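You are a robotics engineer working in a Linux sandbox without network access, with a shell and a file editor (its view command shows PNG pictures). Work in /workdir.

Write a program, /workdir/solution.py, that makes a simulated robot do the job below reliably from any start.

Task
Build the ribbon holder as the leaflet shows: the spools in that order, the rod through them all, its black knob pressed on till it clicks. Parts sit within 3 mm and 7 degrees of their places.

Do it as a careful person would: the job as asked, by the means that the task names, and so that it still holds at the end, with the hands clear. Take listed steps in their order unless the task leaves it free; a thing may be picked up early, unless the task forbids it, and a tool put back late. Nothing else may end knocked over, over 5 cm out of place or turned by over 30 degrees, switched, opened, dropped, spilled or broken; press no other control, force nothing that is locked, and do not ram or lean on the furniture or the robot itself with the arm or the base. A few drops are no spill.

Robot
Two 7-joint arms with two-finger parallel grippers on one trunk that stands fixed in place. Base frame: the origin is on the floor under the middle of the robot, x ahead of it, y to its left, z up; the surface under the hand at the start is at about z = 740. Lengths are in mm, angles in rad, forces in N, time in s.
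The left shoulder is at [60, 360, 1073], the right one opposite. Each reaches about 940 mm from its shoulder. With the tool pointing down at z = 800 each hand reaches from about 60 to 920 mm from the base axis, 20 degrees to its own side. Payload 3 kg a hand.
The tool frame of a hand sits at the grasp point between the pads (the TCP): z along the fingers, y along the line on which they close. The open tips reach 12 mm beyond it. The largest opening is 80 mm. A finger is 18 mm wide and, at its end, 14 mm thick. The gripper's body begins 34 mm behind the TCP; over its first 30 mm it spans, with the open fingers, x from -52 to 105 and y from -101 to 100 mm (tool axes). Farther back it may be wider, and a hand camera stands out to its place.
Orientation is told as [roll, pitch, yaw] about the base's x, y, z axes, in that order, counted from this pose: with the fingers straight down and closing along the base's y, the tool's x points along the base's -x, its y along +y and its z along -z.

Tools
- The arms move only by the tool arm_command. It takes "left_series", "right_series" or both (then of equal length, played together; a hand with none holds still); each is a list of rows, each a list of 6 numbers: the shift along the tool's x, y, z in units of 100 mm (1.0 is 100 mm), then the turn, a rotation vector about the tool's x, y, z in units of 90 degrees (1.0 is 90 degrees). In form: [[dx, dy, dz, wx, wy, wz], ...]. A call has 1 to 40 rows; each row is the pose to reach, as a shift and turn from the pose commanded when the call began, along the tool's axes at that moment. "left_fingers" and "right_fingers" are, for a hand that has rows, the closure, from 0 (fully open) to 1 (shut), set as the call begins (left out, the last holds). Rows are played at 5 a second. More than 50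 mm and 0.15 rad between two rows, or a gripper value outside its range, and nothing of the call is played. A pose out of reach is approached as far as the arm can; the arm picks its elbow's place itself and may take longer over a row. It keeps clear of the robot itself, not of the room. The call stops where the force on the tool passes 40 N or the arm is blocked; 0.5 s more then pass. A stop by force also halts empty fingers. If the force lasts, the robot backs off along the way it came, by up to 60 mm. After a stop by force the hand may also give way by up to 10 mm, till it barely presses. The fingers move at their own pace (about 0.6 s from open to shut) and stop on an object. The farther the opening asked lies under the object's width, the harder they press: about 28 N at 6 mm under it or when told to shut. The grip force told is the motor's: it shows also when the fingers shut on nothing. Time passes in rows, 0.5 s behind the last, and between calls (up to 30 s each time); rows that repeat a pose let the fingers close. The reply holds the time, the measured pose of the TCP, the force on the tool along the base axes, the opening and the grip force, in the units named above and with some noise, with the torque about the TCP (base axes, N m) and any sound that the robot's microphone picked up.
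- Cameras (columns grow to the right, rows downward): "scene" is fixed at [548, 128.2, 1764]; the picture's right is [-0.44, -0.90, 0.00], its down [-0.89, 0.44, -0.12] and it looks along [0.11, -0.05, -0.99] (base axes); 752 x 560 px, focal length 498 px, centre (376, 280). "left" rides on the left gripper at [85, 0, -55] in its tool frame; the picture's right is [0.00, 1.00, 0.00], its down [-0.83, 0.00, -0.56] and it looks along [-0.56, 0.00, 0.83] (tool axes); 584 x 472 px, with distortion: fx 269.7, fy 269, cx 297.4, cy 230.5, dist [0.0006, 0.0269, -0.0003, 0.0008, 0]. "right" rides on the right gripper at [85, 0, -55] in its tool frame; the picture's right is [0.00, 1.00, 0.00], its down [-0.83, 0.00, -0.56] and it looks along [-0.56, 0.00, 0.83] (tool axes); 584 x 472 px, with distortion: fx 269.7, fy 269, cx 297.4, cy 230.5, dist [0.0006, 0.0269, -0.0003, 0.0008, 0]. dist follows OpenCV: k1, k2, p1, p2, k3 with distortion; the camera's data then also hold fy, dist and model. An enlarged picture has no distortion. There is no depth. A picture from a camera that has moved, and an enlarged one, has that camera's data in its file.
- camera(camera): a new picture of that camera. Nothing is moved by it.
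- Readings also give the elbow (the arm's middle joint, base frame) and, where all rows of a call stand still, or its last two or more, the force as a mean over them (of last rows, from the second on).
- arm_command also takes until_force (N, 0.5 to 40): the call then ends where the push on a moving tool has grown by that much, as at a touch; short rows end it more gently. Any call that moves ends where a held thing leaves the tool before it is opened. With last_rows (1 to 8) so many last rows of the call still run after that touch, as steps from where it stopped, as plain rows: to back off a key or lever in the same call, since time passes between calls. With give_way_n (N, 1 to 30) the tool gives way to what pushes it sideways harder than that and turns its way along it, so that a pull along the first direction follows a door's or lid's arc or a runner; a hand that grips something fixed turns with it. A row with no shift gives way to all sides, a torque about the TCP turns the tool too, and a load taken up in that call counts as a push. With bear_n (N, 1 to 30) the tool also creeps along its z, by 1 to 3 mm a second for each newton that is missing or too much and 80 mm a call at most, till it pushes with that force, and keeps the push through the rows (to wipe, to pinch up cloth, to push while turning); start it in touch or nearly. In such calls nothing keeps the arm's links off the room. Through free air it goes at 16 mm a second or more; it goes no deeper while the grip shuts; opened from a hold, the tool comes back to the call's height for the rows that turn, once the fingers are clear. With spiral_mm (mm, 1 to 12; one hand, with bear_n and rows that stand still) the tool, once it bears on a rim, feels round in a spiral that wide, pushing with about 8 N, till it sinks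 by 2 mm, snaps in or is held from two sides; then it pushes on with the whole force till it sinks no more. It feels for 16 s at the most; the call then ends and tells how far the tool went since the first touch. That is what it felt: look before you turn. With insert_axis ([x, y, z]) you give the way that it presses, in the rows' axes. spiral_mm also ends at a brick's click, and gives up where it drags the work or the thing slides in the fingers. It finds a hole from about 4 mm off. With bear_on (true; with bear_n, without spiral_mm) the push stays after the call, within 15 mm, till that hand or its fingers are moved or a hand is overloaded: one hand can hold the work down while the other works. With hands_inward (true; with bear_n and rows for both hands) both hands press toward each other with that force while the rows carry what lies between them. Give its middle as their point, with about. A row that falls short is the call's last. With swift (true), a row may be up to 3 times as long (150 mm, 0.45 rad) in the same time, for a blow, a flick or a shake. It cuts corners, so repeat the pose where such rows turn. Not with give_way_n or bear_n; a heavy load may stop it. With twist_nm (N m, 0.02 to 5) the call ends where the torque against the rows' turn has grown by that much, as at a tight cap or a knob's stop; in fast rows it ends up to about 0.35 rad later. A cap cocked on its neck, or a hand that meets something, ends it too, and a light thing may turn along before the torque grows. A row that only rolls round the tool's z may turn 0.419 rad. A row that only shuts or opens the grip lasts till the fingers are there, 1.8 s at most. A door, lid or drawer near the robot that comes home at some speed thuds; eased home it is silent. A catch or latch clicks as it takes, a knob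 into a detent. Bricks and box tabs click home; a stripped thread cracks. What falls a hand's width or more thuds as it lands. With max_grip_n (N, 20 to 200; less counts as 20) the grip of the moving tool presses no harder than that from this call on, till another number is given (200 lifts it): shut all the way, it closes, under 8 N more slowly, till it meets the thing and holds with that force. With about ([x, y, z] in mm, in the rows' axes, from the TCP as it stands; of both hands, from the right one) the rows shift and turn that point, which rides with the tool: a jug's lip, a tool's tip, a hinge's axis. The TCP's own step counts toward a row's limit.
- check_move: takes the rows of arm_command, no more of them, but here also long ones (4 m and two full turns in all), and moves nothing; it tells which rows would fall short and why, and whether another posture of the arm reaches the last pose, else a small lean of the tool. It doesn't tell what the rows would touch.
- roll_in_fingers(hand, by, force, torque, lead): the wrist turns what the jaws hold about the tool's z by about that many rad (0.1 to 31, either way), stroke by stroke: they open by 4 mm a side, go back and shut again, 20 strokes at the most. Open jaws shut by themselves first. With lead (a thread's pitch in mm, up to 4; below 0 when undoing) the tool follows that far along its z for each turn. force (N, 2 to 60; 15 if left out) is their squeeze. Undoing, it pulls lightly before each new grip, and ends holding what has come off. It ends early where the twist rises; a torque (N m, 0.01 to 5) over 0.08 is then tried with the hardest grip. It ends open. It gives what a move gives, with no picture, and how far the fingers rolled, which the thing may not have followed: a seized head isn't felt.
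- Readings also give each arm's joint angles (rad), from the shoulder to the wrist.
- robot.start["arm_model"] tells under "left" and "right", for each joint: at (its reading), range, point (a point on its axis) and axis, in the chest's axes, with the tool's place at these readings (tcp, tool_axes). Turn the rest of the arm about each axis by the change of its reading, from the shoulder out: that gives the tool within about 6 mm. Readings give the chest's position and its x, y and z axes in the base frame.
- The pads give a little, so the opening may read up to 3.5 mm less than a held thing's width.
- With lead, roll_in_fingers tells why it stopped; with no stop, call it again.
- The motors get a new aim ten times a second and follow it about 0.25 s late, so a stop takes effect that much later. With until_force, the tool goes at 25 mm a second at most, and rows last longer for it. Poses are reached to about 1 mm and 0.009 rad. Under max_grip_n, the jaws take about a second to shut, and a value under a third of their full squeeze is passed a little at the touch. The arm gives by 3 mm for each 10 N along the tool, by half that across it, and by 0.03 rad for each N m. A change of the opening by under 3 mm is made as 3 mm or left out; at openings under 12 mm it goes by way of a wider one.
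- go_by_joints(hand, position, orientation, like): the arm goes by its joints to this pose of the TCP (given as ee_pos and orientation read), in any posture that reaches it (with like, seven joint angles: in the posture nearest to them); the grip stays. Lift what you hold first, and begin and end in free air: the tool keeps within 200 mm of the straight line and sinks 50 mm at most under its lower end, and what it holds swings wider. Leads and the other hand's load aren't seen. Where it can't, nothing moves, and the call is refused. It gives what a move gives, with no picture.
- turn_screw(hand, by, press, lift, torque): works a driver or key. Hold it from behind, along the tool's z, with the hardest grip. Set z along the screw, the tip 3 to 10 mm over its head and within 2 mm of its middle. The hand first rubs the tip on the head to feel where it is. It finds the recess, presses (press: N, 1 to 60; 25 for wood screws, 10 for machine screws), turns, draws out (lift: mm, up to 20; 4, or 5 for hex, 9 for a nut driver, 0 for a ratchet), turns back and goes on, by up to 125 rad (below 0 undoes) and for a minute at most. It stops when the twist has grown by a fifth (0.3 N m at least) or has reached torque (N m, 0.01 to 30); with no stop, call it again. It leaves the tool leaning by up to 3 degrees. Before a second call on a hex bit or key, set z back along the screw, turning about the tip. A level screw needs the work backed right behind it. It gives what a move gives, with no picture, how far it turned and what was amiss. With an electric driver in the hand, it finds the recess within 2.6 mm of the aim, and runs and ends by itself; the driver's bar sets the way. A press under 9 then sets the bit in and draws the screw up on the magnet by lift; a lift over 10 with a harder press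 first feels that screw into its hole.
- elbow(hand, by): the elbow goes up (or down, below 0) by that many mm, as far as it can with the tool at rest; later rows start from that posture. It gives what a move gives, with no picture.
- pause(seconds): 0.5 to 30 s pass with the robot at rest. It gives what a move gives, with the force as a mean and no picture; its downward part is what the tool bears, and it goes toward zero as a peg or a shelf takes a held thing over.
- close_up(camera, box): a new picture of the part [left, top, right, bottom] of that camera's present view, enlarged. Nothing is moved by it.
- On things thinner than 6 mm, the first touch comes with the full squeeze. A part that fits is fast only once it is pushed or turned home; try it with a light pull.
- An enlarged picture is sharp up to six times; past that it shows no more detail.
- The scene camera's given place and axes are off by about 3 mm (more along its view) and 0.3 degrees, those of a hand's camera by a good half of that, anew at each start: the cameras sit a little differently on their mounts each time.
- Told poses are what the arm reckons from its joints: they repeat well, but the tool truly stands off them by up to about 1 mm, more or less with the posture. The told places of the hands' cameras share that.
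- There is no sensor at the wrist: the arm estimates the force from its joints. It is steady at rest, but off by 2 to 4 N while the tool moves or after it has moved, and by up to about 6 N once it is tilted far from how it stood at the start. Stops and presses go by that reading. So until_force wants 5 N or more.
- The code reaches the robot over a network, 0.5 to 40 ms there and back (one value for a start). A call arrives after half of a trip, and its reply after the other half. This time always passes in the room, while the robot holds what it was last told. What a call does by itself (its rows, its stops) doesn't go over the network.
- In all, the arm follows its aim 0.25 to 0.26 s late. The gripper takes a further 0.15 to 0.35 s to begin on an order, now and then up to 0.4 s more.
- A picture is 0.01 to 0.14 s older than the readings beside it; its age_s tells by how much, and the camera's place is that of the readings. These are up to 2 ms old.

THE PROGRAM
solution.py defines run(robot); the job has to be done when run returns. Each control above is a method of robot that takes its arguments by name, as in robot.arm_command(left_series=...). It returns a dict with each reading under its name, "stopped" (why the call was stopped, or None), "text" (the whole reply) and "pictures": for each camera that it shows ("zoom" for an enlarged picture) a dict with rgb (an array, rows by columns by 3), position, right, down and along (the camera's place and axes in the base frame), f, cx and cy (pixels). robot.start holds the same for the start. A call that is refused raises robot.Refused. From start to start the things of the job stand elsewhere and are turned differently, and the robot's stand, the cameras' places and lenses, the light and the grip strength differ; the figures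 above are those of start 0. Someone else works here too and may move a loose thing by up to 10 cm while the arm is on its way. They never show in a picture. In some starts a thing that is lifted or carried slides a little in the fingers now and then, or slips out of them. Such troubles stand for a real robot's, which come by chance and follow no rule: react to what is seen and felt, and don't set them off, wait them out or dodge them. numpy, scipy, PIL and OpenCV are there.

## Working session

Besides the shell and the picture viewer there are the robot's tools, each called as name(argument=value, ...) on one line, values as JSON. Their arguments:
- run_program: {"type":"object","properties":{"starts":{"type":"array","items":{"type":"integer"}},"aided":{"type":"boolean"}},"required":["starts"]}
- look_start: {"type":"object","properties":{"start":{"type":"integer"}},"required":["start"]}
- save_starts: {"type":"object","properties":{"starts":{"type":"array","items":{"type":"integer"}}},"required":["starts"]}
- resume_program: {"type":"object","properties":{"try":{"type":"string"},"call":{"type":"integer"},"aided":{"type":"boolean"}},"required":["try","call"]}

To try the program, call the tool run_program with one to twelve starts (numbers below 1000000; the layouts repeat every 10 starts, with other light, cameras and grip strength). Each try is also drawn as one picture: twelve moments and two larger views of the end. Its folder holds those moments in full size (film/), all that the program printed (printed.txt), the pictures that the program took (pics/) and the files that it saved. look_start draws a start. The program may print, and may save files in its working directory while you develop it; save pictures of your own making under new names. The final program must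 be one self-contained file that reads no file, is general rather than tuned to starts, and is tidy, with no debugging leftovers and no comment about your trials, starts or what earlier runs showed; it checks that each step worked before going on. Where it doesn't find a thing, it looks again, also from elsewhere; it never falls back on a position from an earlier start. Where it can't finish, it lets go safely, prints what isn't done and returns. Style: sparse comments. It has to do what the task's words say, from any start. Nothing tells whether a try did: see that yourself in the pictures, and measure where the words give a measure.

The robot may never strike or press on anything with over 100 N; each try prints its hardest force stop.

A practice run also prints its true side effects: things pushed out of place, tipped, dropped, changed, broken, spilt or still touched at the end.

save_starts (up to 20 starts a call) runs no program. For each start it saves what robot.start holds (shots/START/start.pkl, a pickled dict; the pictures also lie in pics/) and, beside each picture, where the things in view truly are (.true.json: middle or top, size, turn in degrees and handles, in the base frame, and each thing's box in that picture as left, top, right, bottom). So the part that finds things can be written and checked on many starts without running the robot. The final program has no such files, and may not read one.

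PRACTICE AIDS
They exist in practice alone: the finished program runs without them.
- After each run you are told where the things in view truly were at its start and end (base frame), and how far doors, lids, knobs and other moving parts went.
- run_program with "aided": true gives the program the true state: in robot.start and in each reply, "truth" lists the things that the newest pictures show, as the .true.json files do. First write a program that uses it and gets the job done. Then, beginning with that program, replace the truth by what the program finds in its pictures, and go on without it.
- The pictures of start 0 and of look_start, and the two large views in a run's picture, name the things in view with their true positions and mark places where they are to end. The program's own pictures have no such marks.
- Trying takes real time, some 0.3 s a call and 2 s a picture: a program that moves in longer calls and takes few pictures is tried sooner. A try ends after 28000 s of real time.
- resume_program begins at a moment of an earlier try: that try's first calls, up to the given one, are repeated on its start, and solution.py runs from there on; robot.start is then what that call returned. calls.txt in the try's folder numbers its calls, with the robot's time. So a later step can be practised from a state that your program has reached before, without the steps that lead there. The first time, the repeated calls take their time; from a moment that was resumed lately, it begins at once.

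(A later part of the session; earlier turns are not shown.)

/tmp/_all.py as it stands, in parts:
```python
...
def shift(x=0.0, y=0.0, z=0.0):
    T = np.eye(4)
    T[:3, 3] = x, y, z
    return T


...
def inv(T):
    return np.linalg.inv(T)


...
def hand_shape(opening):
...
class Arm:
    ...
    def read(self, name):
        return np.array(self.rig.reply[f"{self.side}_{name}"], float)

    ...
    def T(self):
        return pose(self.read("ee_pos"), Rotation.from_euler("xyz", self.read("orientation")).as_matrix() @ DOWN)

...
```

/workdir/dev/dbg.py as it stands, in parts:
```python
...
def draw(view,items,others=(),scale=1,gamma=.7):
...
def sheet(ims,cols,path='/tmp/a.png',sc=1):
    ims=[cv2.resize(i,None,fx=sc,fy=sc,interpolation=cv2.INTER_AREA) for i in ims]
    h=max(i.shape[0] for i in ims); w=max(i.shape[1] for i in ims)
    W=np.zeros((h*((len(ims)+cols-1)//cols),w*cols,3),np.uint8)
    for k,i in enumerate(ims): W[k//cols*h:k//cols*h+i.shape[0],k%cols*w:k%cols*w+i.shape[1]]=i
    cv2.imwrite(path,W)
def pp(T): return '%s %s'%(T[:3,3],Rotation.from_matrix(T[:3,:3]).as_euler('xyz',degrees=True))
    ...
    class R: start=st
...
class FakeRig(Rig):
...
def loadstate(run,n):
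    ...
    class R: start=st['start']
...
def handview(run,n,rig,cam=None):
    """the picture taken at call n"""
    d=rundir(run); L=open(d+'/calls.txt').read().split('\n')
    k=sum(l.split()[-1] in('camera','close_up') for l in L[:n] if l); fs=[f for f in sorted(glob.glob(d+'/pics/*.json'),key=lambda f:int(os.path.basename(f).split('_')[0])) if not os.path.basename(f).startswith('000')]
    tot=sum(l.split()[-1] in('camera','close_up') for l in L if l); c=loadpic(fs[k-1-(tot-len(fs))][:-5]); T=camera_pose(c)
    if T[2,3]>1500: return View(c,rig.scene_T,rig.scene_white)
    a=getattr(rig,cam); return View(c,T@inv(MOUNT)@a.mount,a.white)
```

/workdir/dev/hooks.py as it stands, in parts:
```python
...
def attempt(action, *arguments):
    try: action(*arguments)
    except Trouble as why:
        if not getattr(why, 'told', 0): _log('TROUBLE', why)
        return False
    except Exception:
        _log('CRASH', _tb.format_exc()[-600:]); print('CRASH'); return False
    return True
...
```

```bash
cd /workdir && cat > /tmp/t.py <<'EOF'
exec(open('dev/dbg.py').read())
B,b,rig=loadstate('36_123',344)
v=handview('36_123',357,rig,'right'); T=v.T@inv(rig.right.mount); v.blockers=[(hand_shape(33),T)]
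held=[(b.rail.shape, b.base.T@shift(0,0,83+35))]
b.rail.T=None
for p in b.panels: print(pp(p.T))
_f=fit; R=[]
def fit(*a):
    r=_f(*a); R.append((a,r)); print(pp(r[0]),r[1]); return r
attempt(B.see_base,v,held,True)
a,r=R[0]
sheet([cv2.resize(cv2.imread('runs/036_start123/f357.jpg'),None,fx=1.4,fy=1.4),draw(v,[(s,r[0]@m) for s,m in a[0]],a[4],1.4)],2)
g=B.options
EOF
python3 /tmp/t.py; sed 's/  */ /g' runs/036_start123/log.txt | cut -c1-120 | awk '$1>=320 && $1<=357'
```

```text
[685.9  -54.17 794.46] [153.61 -89.91  96.63]
[742.36 103.   794.22] [153.61 -89.91  96.63]
[714.14  24.34 751.  ] [   0.      0.   -109.76] 0.0
[722.32  21.4  750.99] [  -0.     -0.   -109.52] 0.3261239491090631
[712.46  25.02 750.82] [   0.     -0.   -110.24] 0.9437935840724537
320 feel left free short [-0.4 -0.6 -0.6] F [1. 0.7 1.4]
322 picked knob left c5.3 [630.4 151.3 758.1] y-90.1 t-31.8 -> [750.6 126.1 778.1] y70.0 t58.2 w21.0
326 grip 0.91 [755.4 140.7 806.4] moved [-0.7 -1.2 0.6] [-1.3 0.5 -0. ]
326 base 0.93 [713.5 23.3 748.9] moved [-0.2 -0.7 -2.1] [-0. -0. -0.]
329 feel right free short [-0.2 -0.8 -0.5] F [-2.9 -2.6 -0.7]
330 grip 0.91 [755.1 141.2 806.3] moved [ 0. 0.2 -0.1] [ 0.2 -0.1 0. ]
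330 base 0.93 [714.2 24.1 748.7] moved [ 0.7 0.9 -2.3] [-0. -0. 0.1]
332 feel left hit short [0.6 0.3 9.8] F [1.1 1.2 1.2]
332 touch left 1.8
334 grip 0.88 [754.3 136.7 775.7] moved [-0. -0.3 0.1] [-0.1 0.1 0. ]
334 base 0.95 [714.1 24.3 749.3] moved [-0. 0.2 -1.7] [-0.1 -0. -0. ]
339 feel left free short [ 1.6 7.2 -0.4] F [4. 9.6 1.6]
340 SOUND heard: snap
340 squeeze 22 [750.8 129.9 780.6] [675.4 -88.3 782.6] [ 8.5 18.8 0.5] [-11.8 -20.6 3.1]
341 squeeze 2 [750.8 128.4 779.9] [672.9 -89.5 782.8] [1.7 3.5 0.7] [-0.9 -1. 0.3]
344 == lower top rail wall 902
350 look rail 0.97 [ 744.3 -215.7 753.8] moved [-0.9 -1.5 0.8] [0. 0. 0.6]
352 feel right free short [-0.2 -1.1 0.2] F [-0.4 0.8 0. ]
354 picked top rail right c2.1 [ 744.1 -215.7 762.7] y10.6 t3.9 -> [714.1 24.3 841.2] y70.3 t4.0 w33.2
357 grip 0.97 [714.2 24.7 865.8] moved [-0.6 -1.4 -0.3] [ 0.3 -0.1 0. ]
357 TROUBLE in see_base the base is not where it was
357 == clear_hands wall 930
```

View /tmp/a.png

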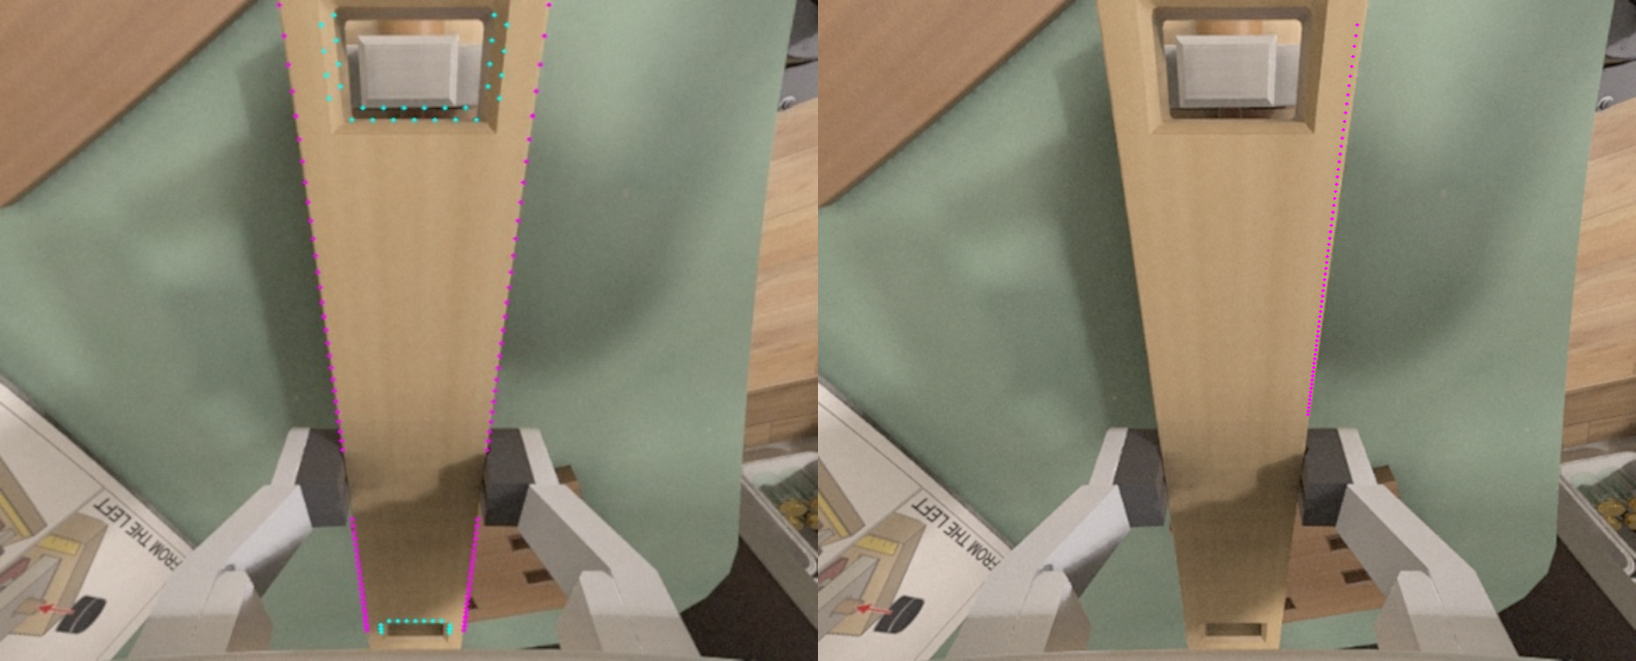

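```bash
cd /workdir && wc -l dev/src/*.py && cat dev/src/60_job.py
```

```text
  267 dev/src/10_geometry.py
  199 dev/src/20_vision.py
  136 dev/src/25_search.py
  231 dev/src/30_arm.py
  241 dev/src/35_bench.py
  224 dev/src/40_plan.py
  138 dev/src/45_site.py
  293 dev/src/50_handle.py
  364 dev/src/60_job.py
 2093 total


# ---------------------------------------------------------------- the job

TRIES = 14


class Builder(Handler):
    """The leaflet's steps."""

    def __init__(self, rig, bench):
        super().__init__(rig, bench)
        self.gathered = []

    def prepare(self):
        rig, bench = self.rig, self.bench
        rig.scene_white = white_of(rig.lenses["scene"]["rgb"])
        for arm in rig.arms:
            arm.white = white_of(rig.lenses[arm.side]["rgb"])
            mount, share = true_mount(rig.lenses[arm.side], arm.white, arm.opening)
            arm.mount = mount if share > 0.5 else MOUNT
            arm.move(arm.home, pace=45)
        view = rig.view()
        rig.scene_white = view.white = white_of(view.rgb)
        bench.map_table(view)
        if not bench.find(bench.base, view):
            self.search(bench.base)
        from_above = bench.base.T
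        arm = self.nearer(from_above[:3, 3])
        self.look(arm, bench.base, self.peer(arm, from_above[:3, 3]))
        error = (bench.base.T - from_above)[:3, 3] * (X + Y)
        if norm(error) < 15:
            rig.scene_T = view.T = shift(*error) @ view.T
        self.park(arm)
        bench.map_table(view)
        for group in (bench.boards, [bench.rail, *bench.panels, *bench.spools, bench.rod, bench.knob]):
            for part in [part for part in group if not bench.find(part, view)]:
                attempt(self.search, part)
            bench.map_boards()
        bench.map_cradles()

    def lay_base(self):
        bench = self.bench
        self.site = sites(bench)[0][0]
        if gap(self.site, bench.base.T)[0] > 1e-3:
            for part in 6 * bench.loose():
                if part.T is not None and clearance(self.site[None], bench.base, part)[0] < 10:
                    task = self.task(part, self.site) if part in bench.panels + [bench.knob] else None
                    with suppress(NoGrip):
                        self.shove_aside(part, task)
            self.set_down(self.fetch(bench.base, Task(self.rig.arms, [self.site])))
        if gap(self.site, bench.base.T)[0] > 8:
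            raise Trouble("the base did not come to lie at its place")
        bench.base.built = True

    def reach(self, part):
        return 0 if part.T is None else reach_of(self.rig.arms)[cells(part.T[:3, 3])]

    def gather(self):
        """Brings far parts nearer while the arms can still reach over the holder."""
        self.clear_lane()
        before = {}
        for part, _ in self.steps()[1:]:
            task = self.task(part, self.bench.base.T)
            task.goals = [T for T in task.goals if all(gap(T, U)[0] > 1 for U in before.values())]
            task.before = dict(before)
            if before and self.reach(part) > 740 and self.gathered.count(part) < 2:
                self.gathered.append(part)
                self.make_ready(part, task)
            grips = self.options(part, task) if len(task.goals) > 1 and part.T is not None else []
            before[part] = grips[0].goal if grips else task.goals[0]

    def task(self, part, base):
        bench, rig, along = self.bench, self.rig, base[:3, 0]
        if part in bench.panels:
            taken = [p.place[0, 3] for p in bench.panels if p.built]
            return Task(rig.arms, [base @ shift(x, 0, 45) @ LYING for x in (-SLOT, SLOT) if x not in taken],
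                        tilts=(-48, 42), strictness=0.2)
        goals = [base @ part.place]
        if part is bench.rod:
            return Task([rig.right], goals, [along * d for d in (205, 110, 17)], (-24, -20), 2)
        if part is bench.knob:
            return Task([rig.left], goals, [along * d for d in (-25, 0)], (40, 62), 0.25)
        return Task(rig.arms, goals, tilts=(24, 32) if part is bench.rail else (0, 20))

    def see_base(self, view, held=(), panels=False, end_on=False):
        """Measures the holder by its base, or by base and panels together; seen end on, only across its length."""
        bench, best = self.bench, (0.0, None)
        firm = [p for p in bench.panels if p.built and panels]
        T = bench.base.T
        prior = shift(T[0, 3], T[1, 3], TABLE + 11) @ turn(Z, heading(T[:3, 0]))
        spread = np.array([1, 5, 1.5, 0.1, 0.1, 0.05] if end_on else [5, 5, 1.5, 0.1, 0.1, 3])
        nudges = [shift(), shift(y=9), shift(y=-9)]
        if not end_on:
            nudges += [turn(Z, 6), turn(Z, -6)] + [shift(x) for x in (-11, 11, -22, 22, -33, 33)]
        for T in (prior @ nudge for nudge in nudges):
            others = bench.things(bench.base, *bench.mounted()) + list(held)
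            others += [(p.shape, T @ p.place) for p in bench.mounted() if p not in firm]
            T, share = fit(alone(bench.base.shape) + [(p.shape, p.place) for p in firm], T, [view], spread, others,
                           5.5, prior[:3, :3])
            best = max(best, (share, T), key=lambda b: b[0])
            if share > 0.82:
                break
        if best[0] < 0.62:
            raise Trouble("the base is not where it was")
        bench.set_base(best[1])

    def sight(self, arm, points=None):
        """Measures the held part and the holder in one picture."""
        bench, view, part = self.bench, self.rig.view(arm, points), arm.load.part
        self.see_grip(arm, view)
        self.see_base(view, [(part.shape, arm.T @ inv(arm.load.grasp))], part not in bench.spools, part is bench.rod)

    def take(self, part):
        """Fetches a part for its place; gives the arm, and the tool's pose with the part that far from its place."""
        bench = self.bench
        arm = self.fetch(part, self.task(part, bench.base.T))
        place = inv(bench.base.T) @ arm.load.goal
        if part in bench.panels:
            part.place = shift(SLOT * np.sign(place[0, 3]), 0, 45) @ LYING
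        return arm, lambda x=0.0, y=0.0, z=0.0: bench.base.T @ shift(x, y, z) @ place @ arm.load.grasp

    def lower(self, part, depth, clear):
        """Lowers a part by `depth` into its seat; from `clear` above that it passes over all else."""
        if not self.bench.mounted():
            self.gather()
        arm, aim = self.take(part)
        snug = part not in self.bench.spools
        self.go(arm, aim(z=clear), onward=[[aim()]])
        for _ in range(3):
            self.sight(arm)
            arm.move(aim(z=clear))
            arm.feel(aim(z=depth + 8), 10)
            if snug:
                self.sight(arm)
            arm.settle(aim(z=depth + 3))
            arm.feel(aim(z=-7 if snug else -5), 20 if snug else 13, 2.5)
            self.feel_grip(arm)
            if arm.T[2, 3] - aim()[2, 3] > 1.5:
                arm.worm(-Z, 20 if snug else 10, 2)
            if snug:
                self.see_grip(arm, self.rig.view(arm))
            if arm.T[2, 3] - aim()[2, 3] < 2:
                break
            arm.move(shift(z=aim(z=clear)[2, 3] - arm.T[2, 3]) @ arm.T, pace=10)
        else:
            raise Trouble(f"the {part.name} does not go into its seat")
        self.let_go(arm)
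        arm.move(shift(z=60) @ arm.T)
        self.confirm(part, arm)

    def seated(self, part, view):
        """Whether a picture shows a part in its place."""
        prior = self.bench.base.T @ part.place
        T, share = fit(alone(part.shape), prior, [view], np.array([3, 3, 3, 4, 4, 4]), self.bench.things(part), 5.5)
        error, ray = (T - prior)[:3, 3], unit(prior[:3, 3] - view.eye)
        turned = gap(T, prior)[1] if part.shape.boxes else angle(T[:3, 2], prior[:3, 2])
        return norm(error - 0.6 * (error @ ray) * ray) < 2.8 and turned < 6 and share > 0.45

    def confirm(self, part, arm):
        """Checks a part that was just put in, from where the hand is and else from above."""
        part.T = self.bench.base.T @ part.place
        for look in (self.rig.view, lambda arm: self.peer(arm, part.middle())):
            view = look(arm)
            if attempt(self.see_base, view) and self.seated(part, view):
                part.built, part.T = True, self.bench.base.T @ part.place
                return
        raise Trouble(f"the {part.name} does not sit in its place")

    def backstop(self, back=0.0, up=0.0):
        """The left tool's pose with a fingertip on each side of the hole that the rod comes out of."""
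        return self.bench.base.T @ shift(-SLOT - 6.5 - back, 0, AXIS + 5 + up) @ tool(180, 45) @ shift(-9, 0, -12)

    def brace(self):
        """Measures the holder from above and backs it with the left hand, as a light push would slide it."""
        left = self.rig.left
        self.go(left, self.backstop(20, 70), 16, [[self.backstop(20), self.backstop()]])
        self.see_base(self.rig.view(left), panels=True)
        left.move(self.backstop(20, 70), self.backstop(12), pace=20)
        left.move(self.backstop(), pace=4)

    def clear_lane(self):
        """Moves aside what the hands would brush as they work along the holder's axis."""
        bench, base = self.bench, self.bench.base.T
        tools = np.array([base @ shift(x, 0, AXIS + 1) @ tool(180, -24) for x in range(115, 330, 12)]
                         + [self.backstop(back, -5) for back in (0, 12, 24)])
        for part in (bench.knob, bench.rail):
            if part.T is not None and Space(raised(0 * bench.ground, [(part.shape, part.T)])).judge(tools, 0, 36)[0].any():
                self.shove_aside(part, self.task(part, base))

    def thread_rod(self):
        bench = self.bench
        self.clear_lane()
        arm, aim = self.take(bench.rod)
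        self.go(arm, aim(215, 0, 25), onward=[[aim(205), aim(15)]])
        for _ in range(3):
            self.brace()
            self.sight(arm)
            arm.move(aim(210), pace=15)
            for _ in range(2):
                self.sight(arm, apply(bench.base.T, [(SLOT, -50, -10), (SLOT, 50, 90)]))
                arm.settle(aim(200))
            if self.feed_rod(arm, aim):
                return self.push_rod_home()
            arm.move(aim(215), pace=15)
            self.rig.left.move(self.backstop(20), pace=10)
        raise Trouble("the rod does not go through")

    def feed_rod(self, arm, aim):
        """Pushes the rod in; where its tip catches, swings it a little about the first hole and pushes again."""
        hole, out = self.bench.base.T @ shift(SLOT, 0, AXIS), 192
        for up, aside in ((0, 0), (-1, 0), (-2, 0), (1, 0), (-0.5, 1), (-0.5, -1), (-3, 0), (2, 0)):
            swing = hole @ turn(Y, 1.2 * up) @ turn(Z, 1.2 * aside) @ inv(hole)
            arm.settle(swing @ aim(out + 8))
            arm.feel(swing @ aim(15, 0, 0.7), 7)
            self.feel_grip(arm)
            out = (arm.T - aim())[:3, 3] @ hole[:3, 0]
            if not 17.5 < out < 170:
                break
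            arm.move(swing @ aim(out + 8), pace=8)
            self.rig.left.settle(self.backstop())
        return out <= 17.5

    def push_rod_home(self):
        bench, (left, right) = self.bench, self.rig.arms
        self.let_go(right)
        right.move(self.behind_rod(32))
        right.grip(0)
        short = right.touch(self.behind_rod(0), -bench.base.T[:3, 0], 7, 7, 3)
        right.move(self.behind_rod(short + 15), shift(z=70) @ self.behind_rod(short + 15))
        left.move(self.backstop(22), self.backstop(22, 70), pace=15)
        bench.rod.T = bench.base.T @ shift(max(short, 0)) @ bench.rod.place
        if short > 2.5:
            raise Trouble("the rod does not go home")
        bench.rod.built = True
        self.see_base(self.rig.view(left), panels=True)

    def behind_rod(self, distance):
        """The right tool's pose with its shut fingertips that far behind the seated rod's head."""
        return self.bench.base.T @ shift(107.5 + distance, 0, AXIS) @ tool(180, -24) @ shift(9, 0, -12)

    def gauge_knob(self, arm, aim):
        """Sets the knob on the rod's tip from above, as the camera cannot tell how deep it sits in the fingers."""
        arm.move(aim(-4, 0, 26))
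        lower = arm.touch(aim(-4, 0, 15), -Z, 8, 5, 1.5)
        if abs(lower) > 6:
            raise Trouble("the knob does not meet the rod's tip")
        ray = unit(arm.T[:3, 3] - (arm.T @ MOUNT)[:3, 3])
        arm.load.grasp = inv(shift(*-lower * ray / min(ray[2], -0.5)) @ arm.T @ inv(arm.load.grasp)) @ arm.T
        arm.move(aim(-4, 0, 20), aim(-20, 0, 20), aim(-20), pace=15)

    def sight_knob(self, arm, aim):
        self.sight(arm)
        holder = Space(raised(self.bench.ground, [(p.shape, p.T) for p in self.bench.panels]))
        if tilt_of(aim()) > 72 or holder.judge(aim()[None], 22, 22 + RELEASE)[0] > 3:
            raise Trouble("the knob has turned in the fingers")

    def press_knob(self):
        knob, right = self.bench.knob, self.rig.right
        arm, aim = self.take(knob)
        self.go(arm, aim(-25, 0, 30), onward=[[aim(-22), aim()]])
        self.sight_knob(arm, aim)
        self.go(right, self.behind_rod(25), 0)
        right.feel(self.behind_rod(-2), 6, 3)
        self.sight_knob(arm, aim)
        self.gauge_knob(arm, aim)
        self.sight_knob(arm, aim)
        arm.settle(aim(-17))
        self.rig.sounds = ""
        arm.feel(aim(6), 10, 2)
        along = self.bench.base.T[:3, 0]
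        if (aim() - arm.T)[:3, 3] @ along > 5:
            arm.worm(along, 12)
        for force in (22, 30):
            if not self.clicked():
                self.rig.squeeze(force)
        self.rig.squeeze(2)
        if self.clicked():
            self.let_go(arm)
            knob.built, knob.T = True, self.bench.base.T @ knob.place
        else:
            arm.move(aim(-25), pace=10)
        arm.move(shift(z=50) @ arm.T)
        right.move(self.behind_rod(15), shift(z=60) @ self.behind_rod(15))
        if not knob.built:
            raise Trouble("the knob did not click")

    def clicked(self):
        return "snap" in self.rig.sounds or "click" in self.rig.sounds

    def audit(self):
        """With the arms aside: finds the boards, the holder and what lies loose anew."""
        bench = self.bench
        self.park(*self.rig.arms)
        whole = self.rig.view()
        for board in bench.boards:
            T, share = (None, 0) if board.T is None else bench.measure(board, whole, board.T)
            if share > 0.6:
                board.T = T
            else:
                bench.find(board, whole)
        bench.map_boards()
        if bench.base.T is None or not attempt(self.see_base, bench.close_up(None, bench.base.surroundings(40))):
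            self.search(bench.base)
            bench.set_base(bench.base.T)
            attempt(self.see_base, bench.close_up(None, bench.base.surroundings(40)))
        if bench.base.built and not bench.mounted():
            bench.base.built = gap(self.site, bench.base.T)[0] < 15
        for part in sorted(bench.loose(), key=lambda p: p.T is not None):
            if part.T is None or bench.measure(part, whole, part.T, 5.5)[1] < 0.6:
                attempt(self.search, part)
        close = bench.close_up(None, bench.base.surroundings(40))
        for part in bench.mounted() if not bench.rod.built else []:
            T = part.T
            gone = not self.seated(part, close) and bench.find(part, whole, least=0.7)
            if gone and norm((part.T - T)[:2, 3]) > 20:
                part.built = False
            else:
                part.T = T

    def free(self, arm):
        """Sets down what a hand holds, and lifts the hand clear."""
        if arm.load:
            arm.grip(0)
            if attempt(self.feel_grip, arm):
                self.withdraw(arm)
                self.put_away(arm)
        if gap(arm.T, arm.home)[0] > 20 and arm.T[2, 3] < TABLE + 130:
            arm.move(shift(z=TABLE + 130 - arm.T[2, 3]) @ arm.T, pace=15)

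    def clear_hands(self):
        for arm in self.rig.arms:
            if not any(attempt(self.free, arm) for _ in range(3)):
                attempt(self.dump, arm)
        for arm in 2 * self.rig.arms:
            attempt(self.park, arm)

    def steps(self):
        bench = self.bench
        panels = sorted(bench.panels, key=self.reach, reverse=True)
        return ([(bench.base, self.lay_base)]
                + [(panel, lambda p=panel: self.lower(p, 12, 40)) for panel in panels]
                + [(spool, lambda p=spool: self.lower(p, 9, 62)) for spool in bench.spools]
                + [(bench.rod, self.thread_rod), (bench.knob, self.press_knob),
                   (bench.rail, lambda: self.lower(bench.rail, 12, 35))])

    def build(self):
        bench = self.bench
        for k, spool in enumerate(bench.spools):
            spool.place = shift((k - 2) * PITCH, 0, AXIS) @ LYING
        tries = TRIES if any(attempt(self.prepare) for _ in range(2)) else 0
        while tries and not all(part.built for part in bench.parts):
            if not attempt(next(step for part, step in self.steps() if not part.built)):
                tries -= 1
                self.clear_hands()
                attempt(self.audit)
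        self.clear_hands()
        undone = [part.name for part in bench.parts if not part.built]
        print("Not in place: " + ", ".join(undone) if undone else "The ribbon holder is built.")


def run(robot):
    rig = Rig(robot)
    Builder(rig, Bench(rig)).build()
```

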